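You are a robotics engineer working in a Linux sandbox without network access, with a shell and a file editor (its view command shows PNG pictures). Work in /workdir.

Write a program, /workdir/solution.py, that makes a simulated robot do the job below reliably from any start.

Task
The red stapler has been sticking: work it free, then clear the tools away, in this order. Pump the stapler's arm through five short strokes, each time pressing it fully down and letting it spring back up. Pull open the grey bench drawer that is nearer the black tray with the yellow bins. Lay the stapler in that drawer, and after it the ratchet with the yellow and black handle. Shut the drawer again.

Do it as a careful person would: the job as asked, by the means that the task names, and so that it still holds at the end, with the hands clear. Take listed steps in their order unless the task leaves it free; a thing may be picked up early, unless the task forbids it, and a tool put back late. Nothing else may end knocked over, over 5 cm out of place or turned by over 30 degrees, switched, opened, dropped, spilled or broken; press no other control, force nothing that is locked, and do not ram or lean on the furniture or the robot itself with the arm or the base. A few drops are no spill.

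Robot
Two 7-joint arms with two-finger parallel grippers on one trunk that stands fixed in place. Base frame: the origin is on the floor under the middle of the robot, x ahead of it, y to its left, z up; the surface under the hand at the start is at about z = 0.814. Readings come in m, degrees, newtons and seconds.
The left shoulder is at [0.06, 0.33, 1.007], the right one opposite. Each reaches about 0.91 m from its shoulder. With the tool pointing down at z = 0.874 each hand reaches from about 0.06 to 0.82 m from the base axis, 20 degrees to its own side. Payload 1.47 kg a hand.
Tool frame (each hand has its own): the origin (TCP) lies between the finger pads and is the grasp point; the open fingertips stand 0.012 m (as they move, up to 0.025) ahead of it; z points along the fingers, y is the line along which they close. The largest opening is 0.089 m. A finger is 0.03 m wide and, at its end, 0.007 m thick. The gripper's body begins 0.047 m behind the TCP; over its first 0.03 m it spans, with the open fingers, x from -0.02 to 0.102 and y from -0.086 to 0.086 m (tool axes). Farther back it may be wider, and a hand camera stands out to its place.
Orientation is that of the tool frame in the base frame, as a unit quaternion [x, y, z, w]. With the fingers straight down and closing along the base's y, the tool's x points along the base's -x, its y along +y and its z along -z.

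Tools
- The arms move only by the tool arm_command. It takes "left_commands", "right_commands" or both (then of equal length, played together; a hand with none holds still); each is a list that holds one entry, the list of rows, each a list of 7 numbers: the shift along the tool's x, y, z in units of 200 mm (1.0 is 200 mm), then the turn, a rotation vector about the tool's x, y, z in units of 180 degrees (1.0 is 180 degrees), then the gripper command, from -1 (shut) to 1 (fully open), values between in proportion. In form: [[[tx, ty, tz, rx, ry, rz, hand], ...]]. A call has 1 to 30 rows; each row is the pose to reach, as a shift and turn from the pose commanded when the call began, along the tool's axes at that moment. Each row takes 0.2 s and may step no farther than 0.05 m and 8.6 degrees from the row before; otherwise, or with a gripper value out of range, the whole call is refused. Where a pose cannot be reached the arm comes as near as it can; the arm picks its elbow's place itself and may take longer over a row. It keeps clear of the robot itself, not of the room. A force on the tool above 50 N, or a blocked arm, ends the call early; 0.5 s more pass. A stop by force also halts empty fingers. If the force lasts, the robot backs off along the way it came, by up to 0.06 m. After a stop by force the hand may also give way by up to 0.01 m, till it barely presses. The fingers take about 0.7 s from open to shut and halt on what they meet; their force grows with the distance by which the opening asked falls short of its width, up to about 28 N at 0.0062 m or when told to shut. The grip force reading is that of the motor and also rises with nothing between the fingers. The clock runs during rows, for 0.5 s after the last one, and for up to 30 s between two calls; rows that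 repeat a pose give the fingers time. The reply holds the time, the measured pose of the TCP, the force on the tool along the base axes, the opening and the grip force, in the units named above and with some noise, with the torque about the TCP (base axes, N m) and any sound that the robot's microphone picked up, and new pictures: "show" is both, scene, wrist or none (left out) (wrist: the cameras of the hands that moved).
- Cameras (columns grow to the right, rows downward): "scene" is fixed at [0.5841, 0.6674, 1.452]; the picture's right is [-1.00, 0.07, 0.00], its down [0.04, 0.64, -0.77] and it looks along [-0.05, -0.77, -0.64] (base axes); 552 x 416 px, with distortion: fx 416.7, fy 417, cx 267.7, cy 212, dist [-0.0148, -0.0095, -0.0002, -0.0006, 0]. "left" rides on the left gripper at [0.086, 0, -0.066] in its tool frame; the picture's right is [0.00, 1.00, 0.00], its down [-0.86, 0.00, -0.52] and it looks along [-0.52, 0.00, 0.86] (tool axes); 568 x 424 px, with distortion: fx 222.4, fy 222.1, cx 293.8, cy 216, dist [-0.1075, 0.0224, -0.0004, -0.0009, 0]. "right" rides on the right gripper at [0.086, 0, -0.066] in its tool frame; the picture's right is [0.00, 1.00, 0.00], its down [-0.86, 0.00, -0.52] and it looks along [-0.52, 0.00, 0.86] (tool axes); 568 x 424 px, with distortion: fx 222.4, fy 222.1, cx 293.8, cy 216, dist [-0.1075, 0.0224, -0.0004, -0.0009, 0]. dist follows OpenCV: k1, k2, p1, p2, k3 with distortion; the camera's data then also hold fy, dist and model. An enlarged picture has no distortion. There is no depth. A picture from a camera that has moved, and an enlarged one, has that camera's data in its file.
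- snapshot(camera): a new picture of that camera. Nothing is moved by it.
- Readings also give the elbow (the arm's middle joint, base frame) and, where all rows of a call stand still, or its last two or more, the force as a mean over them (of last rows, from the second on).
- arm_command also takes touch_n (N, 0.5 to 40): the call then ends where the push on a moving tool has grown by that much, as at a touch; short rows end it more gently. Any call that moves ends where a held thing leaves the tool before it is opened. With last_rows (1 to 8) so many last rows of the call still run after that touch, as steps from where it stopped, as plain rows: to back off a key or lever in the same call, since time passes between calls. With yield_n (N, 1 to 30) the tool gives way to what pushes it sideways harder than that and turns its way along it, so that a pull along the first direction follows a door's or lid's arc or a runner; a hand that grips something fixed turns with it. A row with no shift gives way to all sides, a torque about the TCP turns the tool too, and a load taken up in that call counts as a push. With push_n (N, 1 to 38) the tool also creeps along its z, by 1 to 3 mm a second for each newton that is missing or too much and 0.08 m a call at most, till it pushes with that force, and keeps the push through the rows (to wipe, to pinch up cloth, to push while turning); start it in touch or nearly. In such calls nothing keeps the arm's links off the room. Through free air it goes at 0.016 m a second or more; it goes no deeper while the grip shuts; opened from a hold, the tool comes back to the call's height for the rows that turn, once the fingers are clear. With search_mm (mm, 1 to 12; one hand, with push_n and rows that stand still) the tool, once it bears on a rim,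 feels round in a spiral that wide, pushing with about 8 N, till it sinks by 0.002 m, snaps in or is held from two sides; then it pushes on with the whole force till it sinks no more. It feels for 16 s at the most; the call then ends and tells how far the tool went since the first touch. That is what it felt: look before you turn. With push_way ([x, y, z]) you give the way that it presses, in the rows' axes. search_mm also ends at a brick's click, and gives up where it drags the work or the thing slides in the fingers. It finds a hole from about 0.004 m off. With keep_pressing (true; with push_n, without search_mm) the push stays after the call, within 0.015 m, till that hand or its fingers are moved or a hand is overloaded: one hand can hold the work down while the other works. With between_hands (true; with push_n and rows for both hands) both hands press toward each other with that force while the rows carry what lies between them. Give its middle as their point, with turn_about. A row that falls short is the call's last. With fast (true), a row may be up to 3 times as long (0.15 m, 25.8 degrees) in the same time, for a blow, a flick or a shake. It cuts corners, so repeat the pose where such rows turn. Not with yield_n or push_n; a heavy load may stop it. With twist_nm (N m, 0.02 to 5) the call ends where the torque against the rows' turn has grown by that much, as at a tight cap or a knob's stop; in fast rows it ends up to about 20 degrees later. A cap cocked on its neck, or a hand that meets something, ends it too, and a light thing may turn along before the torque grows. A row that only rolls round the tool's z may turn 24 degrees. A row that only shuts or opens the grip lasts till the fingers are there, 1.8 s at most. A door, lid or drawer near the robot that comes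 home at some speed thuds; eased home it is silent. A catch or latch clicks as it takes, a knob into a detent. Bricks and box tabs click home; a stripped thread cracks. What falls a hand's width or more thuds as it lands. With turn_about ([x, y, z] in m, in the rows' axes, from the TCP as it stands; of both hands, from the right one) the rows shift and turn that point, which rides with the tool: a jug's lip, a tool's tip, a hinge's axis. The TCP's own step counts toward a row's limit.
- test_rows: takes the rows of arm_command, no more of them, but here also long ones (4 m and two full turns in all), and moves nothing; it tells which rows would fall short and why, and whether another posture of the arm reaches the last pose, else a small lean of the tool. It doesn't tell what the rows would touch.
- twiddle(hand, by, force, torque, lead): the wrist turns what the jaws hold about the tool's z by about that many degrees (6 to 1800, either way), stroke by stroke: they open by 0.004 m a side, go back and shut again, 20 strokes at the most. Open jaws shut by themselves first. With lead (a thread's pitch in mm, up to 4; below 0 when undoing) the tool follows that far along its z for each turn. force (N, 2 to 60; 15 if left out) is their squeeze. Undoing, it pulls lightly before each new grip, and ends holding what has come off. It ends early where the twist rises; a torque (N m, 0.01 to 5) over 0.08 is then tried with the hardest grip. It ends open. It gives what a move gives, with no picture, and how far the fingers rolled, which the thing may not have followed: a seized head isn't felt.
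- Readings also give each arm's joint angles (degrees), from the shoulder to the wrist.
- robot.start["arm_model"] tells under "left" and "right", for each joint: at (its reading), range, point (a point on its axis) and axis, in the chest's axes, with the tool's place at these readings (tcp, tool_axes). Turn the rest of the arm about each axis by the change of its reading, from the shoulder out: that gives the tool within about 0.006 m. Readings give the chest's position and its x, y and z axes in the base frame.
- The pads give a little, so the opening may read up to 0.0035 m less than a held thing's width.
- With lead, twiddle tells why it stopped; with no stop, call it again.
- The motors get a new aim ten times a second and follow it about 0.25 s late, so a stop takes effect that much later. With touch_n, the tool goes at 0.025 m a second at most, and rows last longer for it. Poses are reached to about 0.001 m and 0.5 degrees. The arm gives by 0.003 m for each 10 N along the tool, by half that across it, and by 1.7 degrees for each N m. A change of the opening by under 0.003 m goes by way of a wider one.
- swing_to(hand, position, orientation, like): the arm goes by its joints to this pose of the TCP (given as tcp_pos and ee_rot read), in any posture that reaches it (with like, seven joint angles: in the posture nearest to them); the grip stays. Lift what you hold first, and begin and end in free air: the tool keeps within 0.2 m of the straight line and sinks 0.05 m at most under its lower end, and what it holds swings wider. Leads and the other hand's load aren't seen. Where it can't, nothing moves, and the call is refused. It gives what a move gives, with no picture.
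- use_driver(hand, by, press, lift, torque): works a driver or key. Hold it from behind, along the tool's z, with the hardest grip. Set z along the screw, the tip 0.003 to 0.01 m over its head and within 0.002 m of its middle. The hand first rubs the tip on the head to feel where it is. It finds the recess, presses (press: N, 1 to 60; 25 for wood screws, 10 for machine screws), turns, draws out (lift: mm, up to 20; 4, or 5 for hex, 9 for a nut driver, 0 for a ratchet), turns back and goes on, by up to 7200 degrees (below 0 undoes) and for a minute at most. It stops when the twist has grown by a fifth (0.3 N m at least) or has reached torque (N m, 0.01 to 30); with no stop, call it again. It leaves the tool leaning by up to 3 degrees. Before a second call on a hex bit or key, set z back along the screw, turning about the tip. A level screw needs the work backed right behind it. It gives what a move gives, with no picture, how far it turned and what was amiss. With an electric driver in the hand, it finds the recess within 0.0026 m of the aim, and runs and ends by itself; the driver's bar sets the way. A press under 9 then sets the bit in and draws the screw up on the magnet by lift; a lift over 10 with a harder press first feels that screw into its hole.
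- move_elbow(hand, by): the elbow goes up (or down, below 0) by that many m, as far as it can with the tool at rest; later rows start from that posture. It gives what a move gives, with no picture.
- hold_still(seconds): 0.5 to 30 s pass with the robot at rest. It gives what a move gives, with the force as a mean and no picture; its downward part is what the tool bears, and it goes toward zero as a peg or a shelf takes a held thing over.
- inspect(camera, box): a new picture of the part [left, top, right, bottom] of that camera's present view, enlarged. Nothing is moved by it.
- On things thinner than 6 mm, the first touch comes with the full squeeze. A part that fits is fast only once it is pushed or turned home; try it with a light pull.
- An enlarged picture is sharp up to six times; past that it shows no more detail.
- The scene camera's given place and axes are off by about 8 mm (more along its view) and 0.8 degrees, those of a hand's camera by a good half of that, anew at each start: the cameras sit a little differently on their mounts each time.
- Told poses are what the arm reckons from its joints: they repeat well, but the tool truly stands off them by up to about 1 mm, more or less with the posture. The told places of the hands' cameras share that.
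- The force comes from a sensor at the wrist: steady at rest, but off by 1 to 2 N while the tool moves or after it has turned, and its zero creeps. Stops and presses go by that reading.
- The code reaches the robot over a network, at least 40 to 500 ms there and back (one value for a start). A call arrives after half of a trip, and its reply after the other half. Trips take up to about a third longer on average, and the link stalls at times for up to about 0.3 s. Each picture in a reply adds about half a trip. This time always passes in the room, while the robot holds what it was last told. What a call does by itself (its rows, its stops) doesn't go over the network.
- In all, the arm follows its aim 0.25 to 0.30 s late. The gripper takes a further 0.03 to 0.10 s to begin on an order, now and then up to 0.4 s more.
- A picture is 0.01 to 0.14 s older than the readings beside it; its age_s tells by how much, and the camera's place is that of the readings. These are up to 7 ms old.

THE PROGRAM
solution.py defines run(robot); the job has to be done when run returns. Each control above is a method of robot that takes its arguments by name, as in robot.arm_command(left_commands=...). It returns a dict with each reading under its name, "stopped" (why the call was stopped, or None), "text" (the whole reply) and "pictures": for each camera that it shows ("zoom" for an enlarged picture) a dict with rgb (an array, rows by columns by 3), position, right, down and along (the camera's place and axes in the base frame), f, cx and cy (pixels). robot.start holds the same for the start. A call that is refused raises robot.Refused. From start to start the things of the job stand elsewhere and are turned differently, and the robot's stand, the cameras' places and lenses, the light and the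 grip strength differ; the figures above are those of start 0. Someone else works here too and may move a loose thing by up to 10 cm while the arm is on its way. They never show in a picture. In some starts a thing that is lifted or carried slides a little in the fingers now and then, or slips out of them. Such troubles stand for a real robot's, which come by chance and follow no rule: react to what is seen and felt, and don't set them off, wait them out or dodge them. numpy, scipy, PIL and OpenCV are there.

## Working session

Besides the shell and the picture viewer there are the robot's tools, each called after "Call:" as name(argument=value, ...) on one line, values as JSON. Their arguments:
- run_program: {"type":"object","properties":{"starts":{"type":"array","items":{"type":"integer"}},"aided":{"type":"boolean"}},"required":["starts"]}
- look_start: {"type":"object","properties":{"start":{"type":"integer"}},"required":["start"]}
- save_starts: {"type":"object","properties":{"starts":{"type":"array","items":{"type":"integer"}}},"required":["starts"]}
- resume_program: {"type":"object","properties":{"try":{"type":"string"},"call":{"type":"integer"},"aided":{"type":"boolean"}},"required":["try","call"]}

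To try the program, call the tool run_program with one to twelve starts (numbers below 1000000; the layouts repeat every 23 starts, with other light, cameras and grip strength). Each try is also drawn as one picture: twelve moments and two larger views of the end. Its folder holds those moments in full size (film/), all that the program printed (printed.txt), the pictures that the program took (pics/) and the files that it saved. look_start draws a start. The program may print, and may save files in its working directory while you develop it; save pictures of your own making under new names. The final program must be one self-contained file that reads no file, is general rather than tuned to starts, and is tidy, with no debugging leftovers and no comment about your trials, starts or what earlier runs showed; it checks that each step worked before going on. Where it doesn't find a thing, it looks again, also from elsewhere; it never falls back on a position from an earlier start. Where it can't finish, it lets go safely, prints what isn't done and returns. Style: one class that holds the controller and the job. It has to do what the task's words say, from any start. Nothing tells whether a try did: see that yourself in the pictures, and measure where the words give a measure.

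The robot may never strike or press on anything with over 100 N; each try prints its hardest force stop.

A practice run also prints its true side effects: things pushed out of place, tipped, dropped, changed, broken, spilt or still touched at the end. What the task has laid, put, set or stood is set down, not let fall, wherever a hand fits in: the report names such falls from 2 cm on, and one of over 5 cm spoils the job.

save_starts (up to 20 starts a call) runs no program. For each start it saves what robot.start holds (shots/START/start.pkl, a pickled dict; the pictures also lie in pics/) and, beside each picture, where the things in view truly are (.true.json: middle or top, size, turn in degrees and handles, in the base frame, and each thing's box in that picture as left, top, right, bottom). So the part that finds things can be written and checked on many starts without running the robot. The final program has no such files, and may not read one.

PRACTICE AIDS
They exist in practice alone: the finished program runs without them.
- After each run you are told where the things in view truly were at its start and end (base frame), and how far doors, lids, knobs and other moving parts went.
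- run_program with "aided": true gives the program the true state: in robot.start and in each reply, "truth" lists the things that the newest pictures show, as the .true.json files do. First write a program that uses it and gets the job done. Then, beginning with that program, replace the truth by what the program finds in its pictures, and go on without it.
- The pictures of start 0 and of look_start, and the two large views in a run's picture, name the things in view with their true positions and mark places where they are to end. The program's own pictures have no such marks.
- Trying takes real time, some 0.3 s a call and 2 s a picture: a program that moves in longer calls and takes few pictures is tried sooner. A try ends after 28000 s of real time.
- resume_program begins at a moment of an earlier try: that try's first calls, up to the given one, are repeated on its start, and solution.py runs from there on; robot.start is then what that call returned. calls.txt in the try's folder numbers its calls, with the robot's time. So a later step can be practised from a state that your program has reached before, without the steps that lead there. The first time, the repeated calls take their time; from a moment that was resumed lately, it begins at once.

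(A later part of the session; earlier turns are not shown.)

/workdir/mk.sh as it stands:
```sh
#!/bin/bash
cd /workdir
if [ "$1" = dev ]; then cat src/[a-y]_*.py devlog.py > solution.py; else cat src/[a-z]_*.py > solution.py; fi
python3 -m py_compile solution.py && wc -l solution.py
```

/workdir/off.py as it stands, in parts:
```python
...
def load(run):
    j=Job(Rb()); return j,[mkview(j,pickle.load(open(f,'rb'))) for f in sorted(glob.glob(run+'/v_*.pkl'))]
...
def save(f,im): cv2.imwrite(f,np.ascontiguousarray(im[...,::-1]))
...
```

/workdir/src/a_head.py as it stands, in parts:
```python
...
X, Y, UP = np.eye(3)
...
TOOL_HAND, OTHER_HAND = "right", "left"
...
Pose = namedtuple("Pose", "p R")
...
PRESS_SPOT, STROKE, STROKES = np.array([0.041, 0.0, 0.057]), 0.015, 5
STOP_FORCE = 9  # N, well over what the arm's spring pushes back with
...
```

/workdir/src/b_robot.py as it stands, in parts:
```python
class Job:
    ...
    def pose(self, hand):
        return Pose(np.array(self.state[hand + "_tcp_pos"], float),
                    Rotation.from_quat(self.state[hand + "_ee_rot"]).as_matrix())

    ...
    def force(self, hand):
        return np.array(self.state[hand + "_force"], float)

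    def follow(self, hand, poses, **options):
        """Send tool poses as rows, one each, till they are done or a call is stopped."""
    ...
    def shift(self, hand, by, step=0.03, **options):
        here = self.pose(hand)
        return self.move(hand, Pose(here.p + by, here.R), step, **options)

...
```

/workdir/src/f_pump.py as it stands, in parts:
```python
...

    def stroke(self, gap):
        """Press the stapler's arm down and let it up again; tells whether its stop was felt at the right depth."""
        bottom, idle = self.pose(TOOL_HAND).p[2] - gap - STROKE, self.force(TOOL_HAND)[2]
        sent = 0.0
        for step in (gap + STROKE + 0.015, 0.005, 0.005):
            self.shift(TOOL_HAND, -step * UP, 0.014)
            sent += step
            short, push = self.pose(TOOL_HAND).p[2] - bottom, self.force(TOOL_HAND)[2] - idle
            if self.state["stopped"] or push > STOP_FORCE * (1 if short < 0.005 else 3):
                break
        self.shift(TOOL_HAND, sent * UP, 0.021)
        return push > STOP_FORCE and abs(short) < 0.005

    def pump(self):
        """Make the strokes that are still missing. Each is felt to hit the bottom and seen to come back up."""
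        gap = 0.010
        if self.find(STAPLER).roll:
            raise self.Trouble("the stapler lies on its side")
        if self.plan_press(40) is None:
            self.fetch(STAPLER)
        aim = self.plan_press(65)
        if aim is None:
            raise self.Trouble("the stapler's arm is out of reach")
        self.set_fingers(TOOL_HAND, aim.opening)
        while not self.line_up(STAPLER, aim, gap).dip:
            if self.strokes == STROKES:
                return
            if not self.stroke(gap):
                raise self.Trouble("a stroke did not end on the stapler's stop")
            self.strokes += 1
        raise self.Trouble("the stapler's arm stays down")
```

View /workdir/pics/a.png

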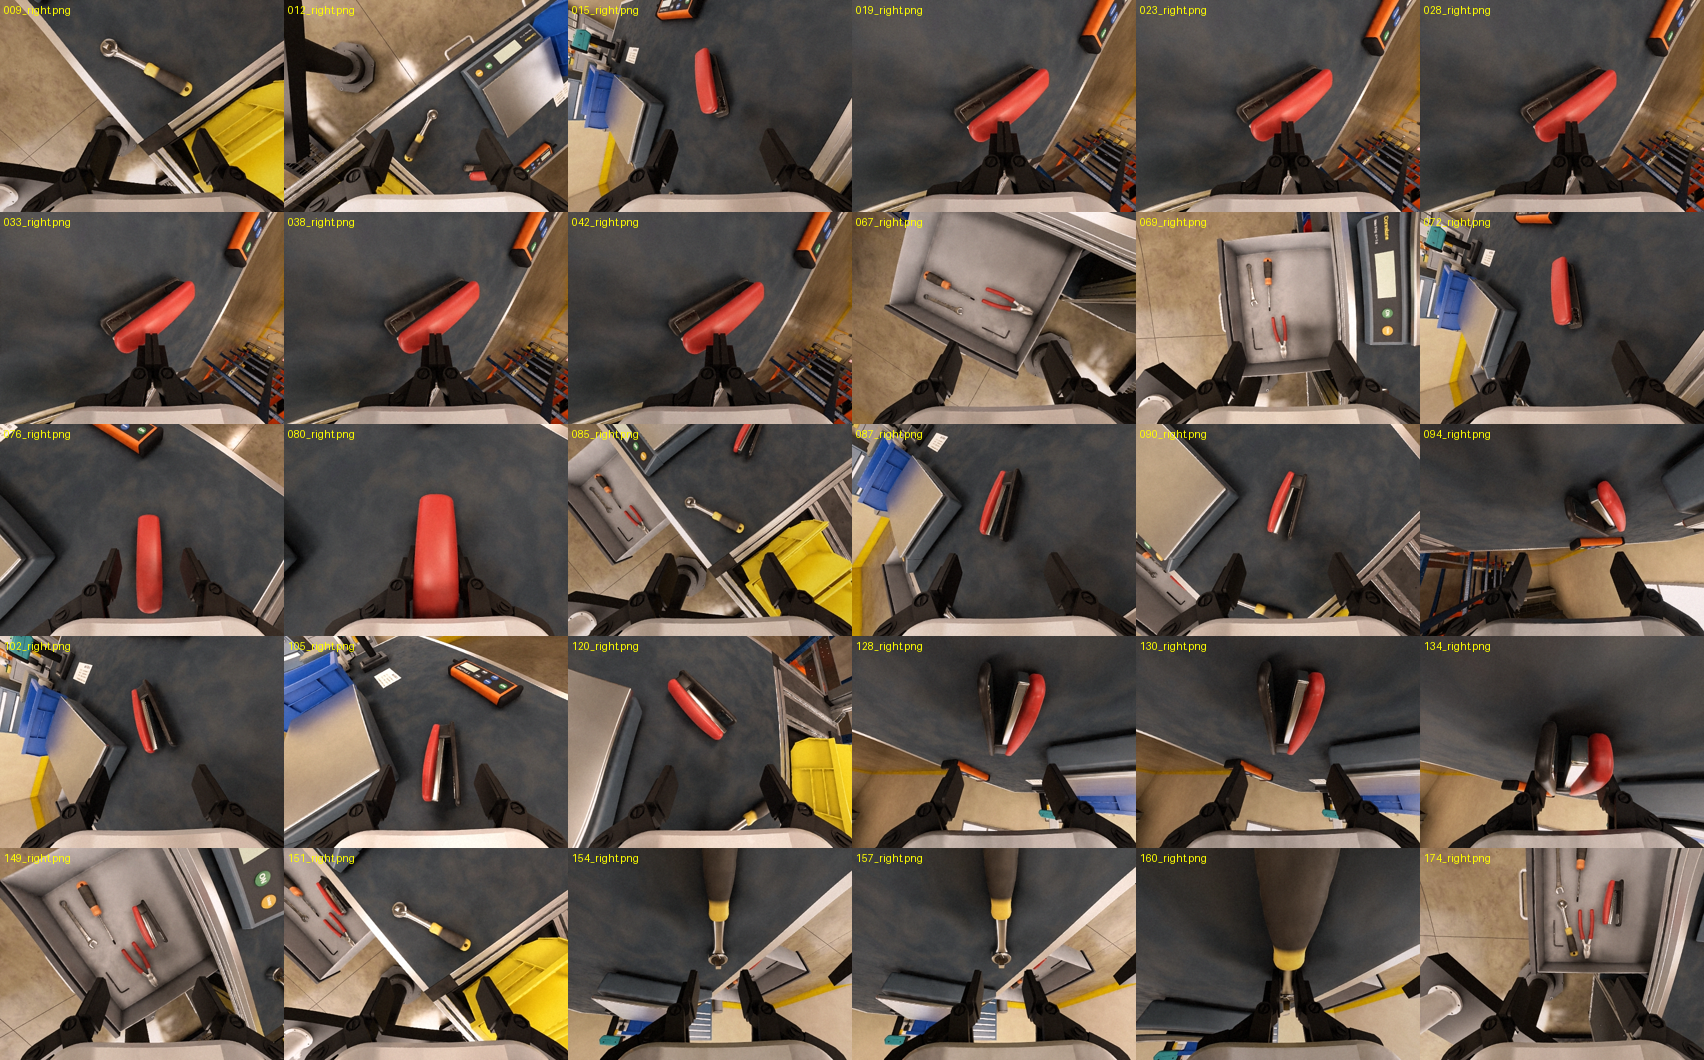

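```bash
cd /workdir && python3 - <<'P'
s=open('src/f_pump.py').read()
a=s.index('    def stroke(self, gap):'); b=s.index('    def pump(self):')
s=s[:a]+'''    def stroke(self, gap):
        """Ease the stapler's arm onto its stop and let it up again; tells whether that was felt at the right depth."""
        bottom, idle = self.pose(TOOL_HAND).p[2] - gap - STROKE, self.force(TOOL_HAND)[2]
        sent = 0.0
        for depths in (gap + STROKE + np.array([-0.013, -0.003, 0.003, 0.009, 0.015]), [0.005], [0.005]):
            here = self.pose(TOOL_HAND)
            halted = self.follow(TOOL_HAND, [Pose(here.p - depth * UP, here.R) for depth in depths])["stopped"]
            sent += depths[-1]
            short, push = self.pose(TOOL_HAND).p[2] - bottom, self.force(TOOL_HAND)[2] - idle
            if halted or push > STOP_FORCE * (1 if short < 0.005 else 3):
                break
        self.shift(TOOL_HAND, sent * UP, 0.021)
        if halted:  # the hand has already given way by the time of the readings
            return -0.005 < short < 0.012
        return push > STOP_FORCE and abs(short) < 0.005

'''+s[b:]
open('src/f_pump.py','w').write(s)
P
awk 'length>120' src/*.py; ./mk.sh dev
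```

```text
1290 solution.py
```

Call:
run_program(starts=[203,107,109,103], aided=true)

```text
start 203: the program ran to its end; ended at 240 s after 111 calls; force stops 0; side effects: none; picture: runs/023_start203/film.png
truly, at the start (base frame, m): stapler arm middle [0.633, -0.143, 0.867], turned to -0.0 degrees (shut 0.0, open 9.0); right bench drawer middle [0.839, -0.018, 0.679], slid to 0.0 (shut 0.0, open 0.36); stapler middle [0.633, -0.142, 0.842], turned -102.0 degrees; ratchet middle [0.562, -0.299, 0.842], turned -68.0 degrees; parts bin middle [0.462, -0.486, 0.877], turned -135.0 degrees
truly, at the end (base frame, m): right bench drawer middle [0.839, -0.018, 0.679], slid to 0.0 (shut 0.0, open 0.36); parts bin middle [0.343, -0.603, 0.877], turned -134.0 degrees; parts bin middle [0.462, -0.486, 0.877], turned -135.0 degrees
truly, parts that move: stapler arm turns from 0 (shut) to 9 (open) degrees: -0 at the start, -0 to 9 on the way, -0 at the end; right bench drawer slides from 0 (shut) to 360 (open) mm: 0 at the start, 0 to 346.3 on the way, 0 at the end; tare key slides from 0 (shut) to 2 (open) mm: -0 at the start, -0 to -0 on the way, -0 at the end; scale power key slides from 0 (shut) to 2 (open) mm: -0 at the start, -0 to -0 on the way, -0 at the end; remote power key slides from 0 (shut) to 2 (open) mm: -0 at the start, -0 to -0 on the way, -0 at the end; down key slides from 0 (shut) to 2 (open) mm: -0 at the start, -0 to -0 on the way, -0 at the end; come key slides from 0 (shut) to 2 (open) mm: -0 at the start, -0 to -0 on the way, -0 at the end; lift key slides from 0 (shut) to 2 (open) mm: -0 at the start, -0 to -0 on the way, -0 at the end

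start 107: the program ran to its end; ended at 264 s after 121 calls; force stops 0; side effects: none; picture: runs/023_start107/film.png
truly, at the start (base frame, m): stapler arm middle [0.556, -0.288, 0.867], turned to -0.0 degrees (shut 0.0, open 9.0); right bench drawer middle [0.875, -0.053, 0.679], slid to 0.0 (shut 0.0, open 0.36); stapler middle [0.555, -0.289, 0.842], turned 52.0 degrees; ratchet middle [0.698, -0.388, 0.842], turned 70.0 degrees; parts bin middle [0.497, -0.521, 0.877], turned -135.0 degrees; tare key middle [0.758, -0.051, 0.869], slid to -0.0 (shut 0.0, open 0.002)
truly, at the end (base frame, m): stapler arm middle [0.882, -0.199, 0.69], turned to -0.0 degrees (shut 0.0, open 9.0); right bench drawer middle [0.875, -0.053, 0.679], slid to 0.0 (shut 0.0, open 0.36); parts bin middle [0.378, -0.638, 0.877], turned -134.0 degrees; parts bin middle [0.497, -0.521, 0.877], turned -135.0 degrees
truly, parts that move: stapler arm turns from 0 (shut) to 9 (open) degrees: -0 at the start, -0 to 9 on the way, -0 at the end; right bench drawer slides from 0 (shut) to 360 (open) mm: 0 at the start, 0 to 346.7 on the way, 0 at the end; tare key slides from 0 (shut) to 2 (open) mm: -0 at the start, -0 to -0 on the way, -0 at the end; remote power key slides from 0 (shut) to 2 (open) mm: -0 at the start, -0 to -0 on the way, -0 at the end; down key slides from 0 (shut) to 2 (open) mm: -0 at the start, -0 to -0 on the way, -0 at the end; scale power key slides from 0 (shut) to 2 (open) mm: -0 at the start, -0 to -0 on the way, -0 at the end; lift key slides from 0 (shut) to 2 (open) mm: -0 at the start, -0 to -0 on the way, -0 at the end; come key slides from 0 (shut) to 2 (open) mm: -0 at the start, -0 to -0 on the way, -0 at the end

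start 109: the program ran to its end; ended at 220 s after 114 calls; force stops 0; side effects: none; picture: runs/023_start109/film.png
truly, at the start (base frame, m): stapler arm middle [0.557, -0.132, 0.867], turned to -0.0 degrees (shut 0.0, open 9.0); right bench drawer middle [0.875, 0.018, 0.679], slid to 0.0 (shut 0.0, open 0.36); stapler middle [0.556, -0.134, 0.842], turned 62.0 degrees; ratchet middle [0.681, -0.301, 0.842], turned 57.0 degrees; parts bin middle [0.497, -0.45, 0.877], turned -135.0 degrees
truly, at the end (base frame, m): stapler arm middle [0.878, -0.124, 0.69], turned to -0.0 degrees (shut 0.0, open 9.0); right bench drawer middle [0.875, 0.018, 0.679], slid to -0.0 (shut 0.0, open 0.36); parts bin middle [0.378, -0.568, 0.877], turned -134.0 degrees; parts bin middle [0.497, -0.45, 0.877], turned -135.0 degrees
truly, parts that move: stapler arm turns from 0 (shut) to 9 (open) degrees: -0 at the start, -0 to 9 on the way, -0 at the end; right bench drawer slides from 0 (shut) to 360 (open) mm: 0 at the start, 0 to 346.2 on the way, -0 at the end; tare key slides from 0 (shut) to 2 (open) mm: -0 at the start, -0 to -0 on the way, -0 at the end; remote power key slides from 0 (shut) to 2 (open) mm: -0 at the start, -0 to -0 on the way, -0 at the end; down key slides from 0 (shut) to 2 (open) mm: -0 at the start, -0 to -0 on the way, -0 at the end; scale power key slides from 0 (shut) to 2 (open) mm: -0 at the start, -0 to -0 on the way, -0 at the end; lift key slides from 0 (shut) to 2 (open) mm: -0 at the start, -0 to -0 on the way, -0 at the end; come key slides from 0 (shut) to 2 (open) mm: -0 at the start, -0 to -0 on the way, -0 at the end

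start 103: the program ran to its end; ended at 247 s after 114 calls; force stops 0; side effects: none; picture: runs/023_start103/film.png
truly, at the start (base frame, m): stapler arm middle [0.821, -0.157, 0.867], turned to -0.0 degrees (shut 0.0, open 9.0); right bench drawer middle [0.945, 0.018, 0.679], slid to 0.0 (shut 0.0, open 0.36); stapler middle [0.822, -0.158, 0.842], turned 154.0 degrees; ratchet middle [0.71, -0.293, 0.842], turned 162.0 degrees; parts bin middle [0.568, -0.45, 0.877], turned -135.0 degrees; parts bin middle [0.449, -0.568, 0.877], turned -134.0 degrees
truly, at the end (base frame, m): stapler arm middle [0.943, -0.119, 0.69], turned to -0.0 degrees (shut 0.0, open 9.0); right bench drawer middle [0.945, 0.018, 0.679], slid to -0.0 (shut 0.0, open 0.36); parts bin middle [0.449, -0.568, 0.877], turned -134.0 degrees; parts bin middle [0.568, -0.45, 0.877], turned -135.0 degrees
truly, parts that move: stapler arm turns from 0 (shut) to 9 (open) degrees: -0 at the start, -0 to 9 on the way, -0 at the end; right bench drawer slides from 0 (shut) to 360 (open) mm: 0 at the start, 0 to 345.7 on the way, -0 at the end; tare key slides from 0 (shut) to 2 (open) mm: -0 at the start, -0 to -0 on the way, -0 at the end; scale power key slides from 0 (shut) to 2 (open) mm: -0 at the start, -0 to -0 on the way, -0 at the end; remote power key slides from 0 (shut) to 2 (open) mm: -0 at the start, -0 to -0 on the way, -0 at the end; down key slides from 0 (shut) to 2 (open) mm: -0 at the start, -0 to -0 on the way, -0 at the end; lift key slides from 0 (shut) to 2 (open) mm: -0 at the start, -0 to -0 on the way, -0 at the end; come key slides from 0 (shut) to 2 (open) mm: -0 at the start, -0 to -0 on the way, -0 at the end
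```

```bash
cd /workdir && ./rep.sh 023; for d in runs/023_*; do grep "pump/stroke" $d/log.txt | sed 's/ M\[[^]]*\]//; s/ q\[[^]]*\]//' | cut -c1-140; done
```

```text
023_start103 18/12N/9.0 16/12N/9.0 16/11N/9.0 16/12N/9.0 16/12N/9.0 h 0.871; h 0.871; END 5 stapler [-0.098 0.05 0.649] tilt 0 ratchet [-0.1 0.204 0.649] tilt 0
023_start107 15/28N/9.0 15/26N/9.0 15/27N/9.0 14/29N/9.0 15/29N/9.0 ERR v9 line_up st  [-4.1 2.5 0. ] 167.2; !! stapler is no longer where it was; h 0.871; miss v19 holds_well st; h 0.871; END 5 stapler [-0.099 0.036 0.649] tilt 0 ratchet [-0.099 0.203 0.649] tilt 0
023_start109 14/26N/9.0 16/26N/9.0 15/27N/9.0 15/26N/9.0 15/26N/9.0 h 0.871; miss v17 holds_well st; h 0.871; END 5 stapler [-0.099 0.044 0.649] tilt 0 ratchet [-0.096 0.205 0.649] tilt 0
023_start203 16/17N/9.0 15/19N/9.0 16/19N/9.0 15/18N/9.0 15/18N/9.0 h 0.871; h 0.871; END 5 stapler [-0.081 0.043 0.649] tilt 0 ratchet [-0.1 0.204 0.649] tilt 0
```

```bash
cd /workdir && for d in runs/023_*; do grep "stroke" $d/log.txt | grep -v "^   " | sed 's/ M\[[^]]*\]//; s/ q\[[^]]*\]//' | cut -c1-140 | head -6; done; sed -n 20,44p runs/023_start107/log.txt | cut -c1-200
```

```text
15 t33.0 r stroke/stroke n5 [-0.199  -0.2706  0.8918] F[-1.4, -1.9, 12.1] w0.0 heard: thud 
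16 t34.2 r stroke/shift n2 [-0.1998 -0.2683  0.9177] F[0.7, -0.1, -0.5] w0.0 
19 t38.0 r stroke/stroke n5 [-0.2022 -0.271   0.8918] F[-2.0, -2.1, 12.0] w0.0 heard: thud 
20 t39.2 r stroke/shift n2 [-0.2022 -0.2693  0.917 ] F[0.4, 0.2, -0.5] w0.0 
23 t43.0 r stroke/stroke n5 [-0.203  -0.2705  0.8918] F[-1.3, -2.9, 10.9] w0.0 heard: thud 
24 t44.1 r stroke/shift n2 [-0.2032 -0.2681  0.9187] F[0.0, 0.1, -0.1] w0.0 
19 t39.4 r stroke/stroke n5 [-0.4354 -0.1494  0.8931] F[-12.9, -3.1, 27.2] w0.0 heard: thud 
20 t40.6 r stroke/shift n2 [-0.4346 -0.1473  0.9174] F[0.0, 0.1, -0.4] w0.0 
23 t44.4 r stroke/stroke n5 [-0.435  -0.1474  0.8932] F[-12.3, -2.3, 25.4] w0.0 heard: thud 
24 t45.6 r stroke/shift n2 [-0.4336 -0.1457  0.9183] F[0.1, 0.4, -0.1] w0.0 
27 t49.5 r stroke/stroke n5 [-0.4351 -0.1475  0.893 ] F[-12.2, -1.9, 26.4] w0.0 heard: thud 
28 t50.7 r stroke/shift n2 [-0.434  -0.1461  0.9187] F[0.2, 0.6, -0.3] w0.0 
19 t33.2 r stroke/stroke n5 [-0.3719 -0.0956  0.8931] F[-11.7, -6.0, 25.4] w0.0 heard: thud 
20 t34.1 r stroke/shift n2 [-0.3711 -0.0942  0.9176] F[-0.2, -0.1, -0.8] w0.0 
23 t37.2 r stroke/stroke n5 [-0.3718 -0.0949  0.8929] F[-11.3, -5.5, 24.8] w0.0 heard: thud 
24 t38.2 r stroke/shift n2 [-0.3707 -0.0938  0.9178] F[0.1, 0.2, -1.2] w0.0 
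27 t41.2 r stroke/stroke n5 [-0.3723 -0.0949  0.8931] F[-11.4, -5.9, 25.7] w0.0 heard: thud 
28 t42.2 r stroke/shift n2 [-0.3718 -0.0939  0.9178] F[-0.3, 0.5, -1.0] w0.0 
17 t36.6 r stroke/stroke n5 [-0.1971 -0.1174  0.8924] F[-5.4, 0.4, 18.0] w0.0 heard: thud 
18 t37.8 r stroke/shift n2 [-0.1996 -0.1191  0.9184] F[-0.8, -0.9, 0.7] w0.0 
21 t41.5 r stroke/stroke n5 [-0.1988 -0.1181  0.8928] F[-6.8, -1.0, 19.4] w0.0 heard: thud 
22 t42.7 r stroke/shift n2 [-0.2009 -0.1194  0.9176] F[-0.9, -0.5, 0.2] w0.0 
25 t46.4 r stroke/stroke n5 [-0.1984 -0.1188  0.8929] F[-5.6, 0.1, 19.3] w0.0 heard: thud 
26 t47.5 r stroke/shift n2 [-0.202  -0.1203  0.9179] F[-0.7, -0.8, 0.2] w0.0 
13 t30.4 r travel/swing_over n1 [-0.4292 -0.0078  0.931 ] F[0.3, 0.3, -0.1] M[-0.02, 0.03, -0.05] w0.0 q[-33, -57, 75, 162, 17, 20, 48] 
14 t32.0 r travel/swing_over n4 [-0.4285 -0.0075  1.0365] F[0.5, 0.2, 0.1] M[-0.01, 0.06, -0.05] w0.0 q[-28, -62, 57, 153, 13, 36, 38] 
15 t34.3 r travel/swing_over n0 [-0.4346 -0.1477  1.0355] F[0.4, 0.3, -0.1] M[-0.04, 0.09, 0.0] w0.0 q[0, -2, 1, 108, 0, 74, 26] 
16 t36.0 r travel/swing_over n4 [-0.4331 -0.148   0.9263] F[0.3, 0.5, -0.3] M[-0.07, 0.06, 0.0] w0.0 q[0, 3, 1, 121, 0, 56, 26] 
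17 t37.0 r travel/swing_over n1 [-0.4348 -0.1473  0.9182] F[0.2, 0.4, -0.4] M[-0.06, 0.06, 0.01] w0.0 q[0, 3, 1, 122, 0, 55, 26] 
   see 5 line_up stapler [-0.3935 -0.1403  0.826 ] -173 roll 0.0 dip 0.00 trust 0.44 err [-0.5  1.8  0. ] -0.1
19 t39.4 r stroke/stroke n5 [-0.4354 -0.1494  0.8931] F[-12.9, -3.1, 27.2] M[-0.08, 0.33, 0.04] w0.0 q[0, 5, 1, 124, 0, 51, 26] heard: thud 
   stroke 15/28N/9.0
20 t40.6 r stroke/shift n2 [-0.4346 -0.1473  0.9174] F[0.0, 0.1, -0.4] M[-0.01, 0.03, 0.0] w0.0 q[0, 3, 1, 122, 0, 55, 26] 
21 t42.0 r line_up/travel n3 [-0.4337 -0.146   0.9187] F[0.3, 0.5, -0.1] M[-0.07, 0.07, 0.01] w0.0 q[0, 3, 1, 122, 0, 55, 27] 
   see 6 line_up stapler [-0.3932 -0.1407  0.826 ] -173 roll 0.0 dip 0.00 trust 0.32 err [-0.9  2.2  0. ] -0.1
23 t44.4 r stroke/stroke n5 [-0.435  -0.1474  0.8932] F[-12.3, -2.3, 25.4] M[-0.07, 0.29, -0.02] w0.0 q[0, 5, 1, 124, 0, 51, 27] heard: thud 
   stroke 15/26N/9.0
24 t45.6 r stroke/shift n2 [-0.4336 -0.1457  0.9183] F[0.1, 0.4, -0.1] M[-0.05, 0.04, 0.0] w0.0 q[0, 3, 1, 122, 0, 55, 27] 
25 t47.1 r line_up/travel n3 [-0.4336 -0.1459  0.9182] F[0.1, 0.6, -0.2] M[-0.08, 0.04, 0.0] w0.0 q[0, 3, 1, 122, 0, 55, 27] 
   see 7 line_up stapler [-0.3927 -0.1409  0.826 ] -173 roll 0.0 dip 0.00 trust 0.17 err [-0.5  1.9  0. ] -0.1
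27 t49.5 r stroke/stroke n5 [-0.4351 -0.1475  0.893 ] F[-12.2, -1.9, 26.4] M[-0.06, 0.31, 0.02] w0.0 q[0, 5, 1, 124, 0, 50, 27] heard: thud 
   stroke 15/27N/9.0
28 t50.7 r stroke/shift n2 [-0.434  -0.1461  0.9187] F[0.2, 0.6, -0.3] M[-0.09, 0.05, 0.0] w0.0 q[0, 3, 1, 122, 0, 55, 27] 
29 t52.1 r line_up/travel n3 [-0.4329 -0.1459  0.9176] F[0.3, 0.3, -0.2] M[-0.05, 0.07, 0.0] w0.0 q[0, 3, 1, 122, -1, 55, 27] 
   see 8 line_up stapler [-0.3923 -0.1414  0.826 ] -173 roll 0.0 dip 0.00 trust 0.07 err [-0.   1.5  0. ] 0.0
31 t54.5 r stroke/stroke n5 [-0.4341 -0.1473  0.8933] F[-13.9, -1.8, 28.9] M[-0.11, 0.34, 0.04] w0.0 q[0, 5, 1, 124, -1, 50, 27] heard: thud 
   stroke 14/29N/9.0
32 t55.7 r stroke/shift n2 [-0.433  -0.1454  0.9174] F[0.4, 0.5, -0.4] M[-0.07, 0.09, 0.0] w0.0 q[0, 3, 1, 122, -1, 55, 27] 
33 t57.2 r line_up/travel n3 [-0.4334 -0.1466  0.9188] F[0.2, 0.3, -0.2] M[-0.06, 0.05, 0.01] w0.0 q[0, 3, 1, 122, 0, 55, 27] 
```

```bash
cd /workdir && ./mk.sh && grep -c "truth\|pickle" solution.py; cp solution.py sol_final_v3.py
cat > sheet.py <<'P'
import sys,glob,json,re,numpy as np
from PIL import Image, ImageDraw
ds=sorted(glob.glob(f'runs/{sys.argv[1]}_*'))
W,H=426,318
im=Image.new('RGB',(W*4,H*((len(ds)+3)//4)))
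for i,d in enumerate(ds):
    fs=sorted(glob.glob(d+'/pics/*right.png'))[1:]
    J=[json.load(open(f[:-3]+'json')) for f in fs]
    P=np.array([j['position'] for j in J])
    runs=[];n=1
    for a,b in zip(P,P[1:]):
        if np.linalg.norm(a-b)<0.012: n+=1
        else: runs.append(n); n=1
    runs.append(n)
    k=max(k for k,j in enumerate(J) if j['position'][2]>0.885 and j['along'][2]<-0.8)
    print(d[5:],'pics',len(fs),'same-pose runs',[r for r in runs if r>2],'printed:',open(d+'/printed.txt').read().strip())
    a=Image.open(fs[k]).convert('RGB').resize((W,H)); ImageDraw.Draw(a).text((4,4),d[9:]+' '+fs[k].split('/')[-1],fill='lime')
    im.paste(a,(W*(i%4),H*(i//4)))
im.save('pics/a.png')
P
python3 sheet.py 021
```

```text
1233 solution.py
0
021_start200 pics 21 same-pose runs [6] printed: 
021_start201 pics 23 same-pose runs [6] printed: 
021_start202 pics 22 same-pose runs [6] printed: 
021_start203 pics 23 same-pose runs [4, 3] printed: 
021_start204 pics 35 same-pose runs [6] printed: 
021_start205 pics 22 same-pose runs [6] printed: 
021_start206 pics 25 same-pose runs [6] printed: 
021_start207 pics 21 same-pose runs [6] printed: 
021_start208 pics 21 same-pose runs [6] printed: 
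021_start209 pics 23 same-pose runs [6] printed: 
021_start210 pics 21 same-pose runs [6] printed: 
021_start211 pics 32 same-pose runs [6] printed: 
```

View /workdir/pics/a.png

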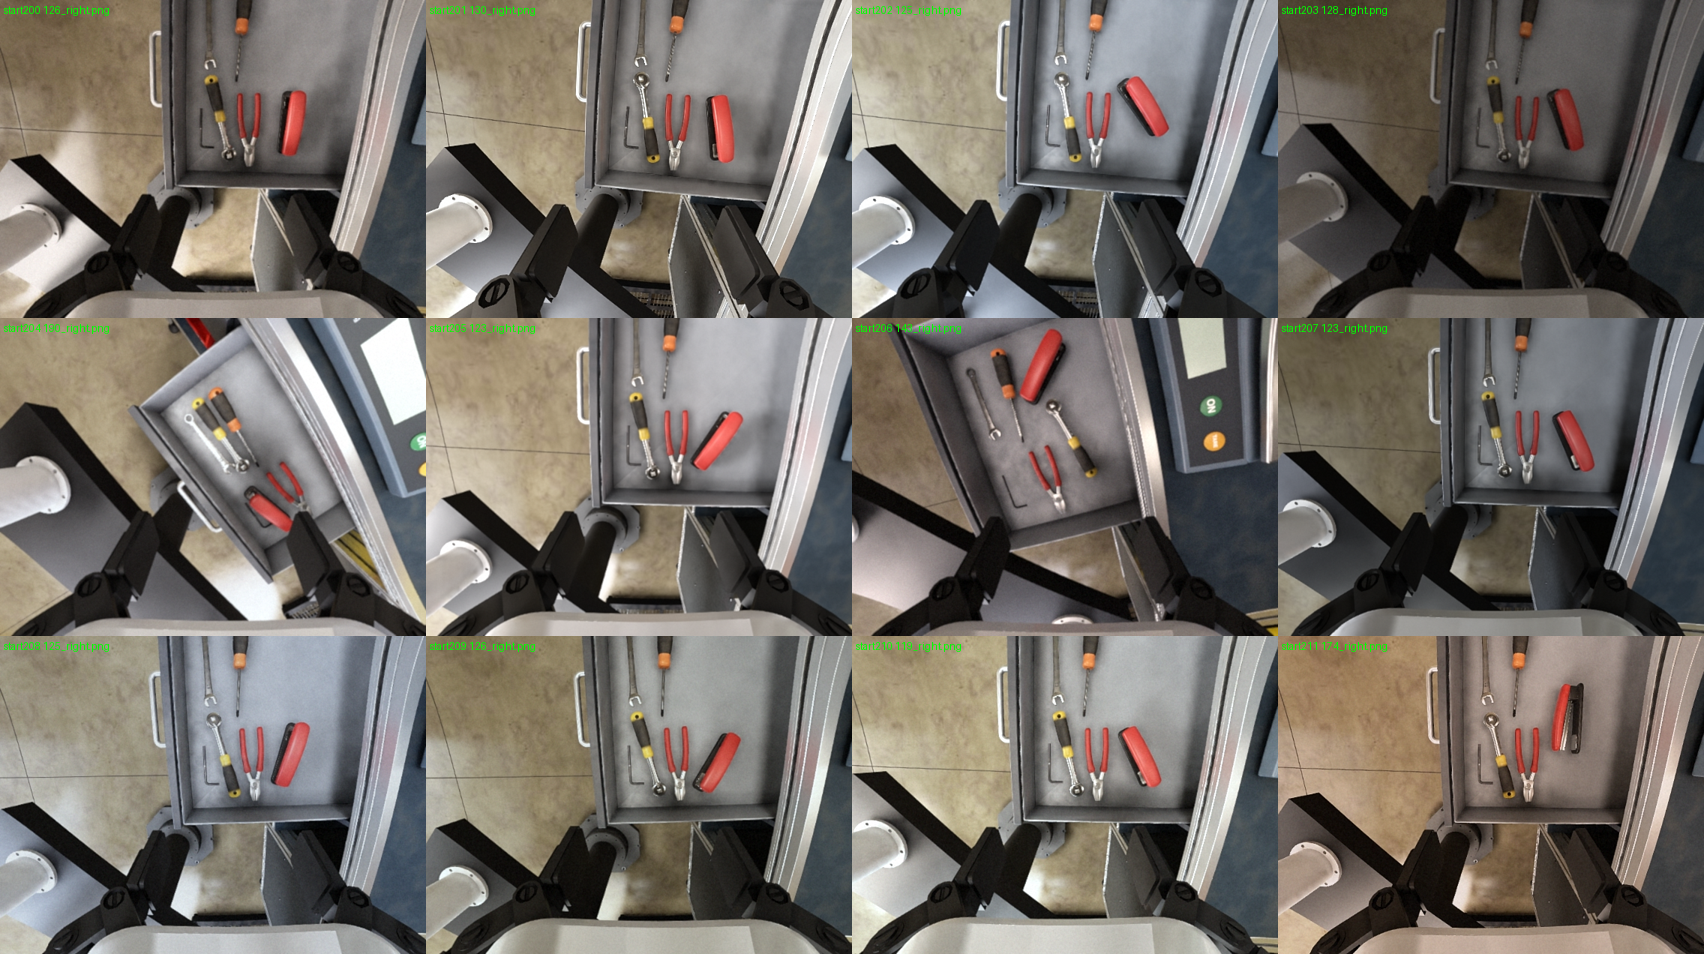

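```bash
cd /workdir && cat > seq.py <<'P'
import sys,glob
from PIL import Image, ImageDraw
fs=[]
for a in sys.argv[1:]:
    r,k=a.split(':'); d=glob.glob(f'runs/*_start{r}')
    d=[x for x in sorted(d) if not glob.glob(x+'/log.txt')][-1]
    fs+=sorted(glob.glob(d+'/pics/*right*.png'))[int(k):]
W,H=284,212
n=len(fs); C=6
im=Image.new('RGB',(W*C,H*((n+C-1)//C)))
for i,f in enumerate(fs):
    a=Image.open(f).convert('RGB').resize((W,H)); ImageDraw.Draw(a).text((4,4),f.split('/')[1][9:]+' '+f.split('/')[-1][:3],fill='lime')
    im.paste(a,(W*(i%C),H*(i//C)))
im.save('pics/a.png')
P
python3 seq.py 204:11 206:11
```

```text
(no output)
```

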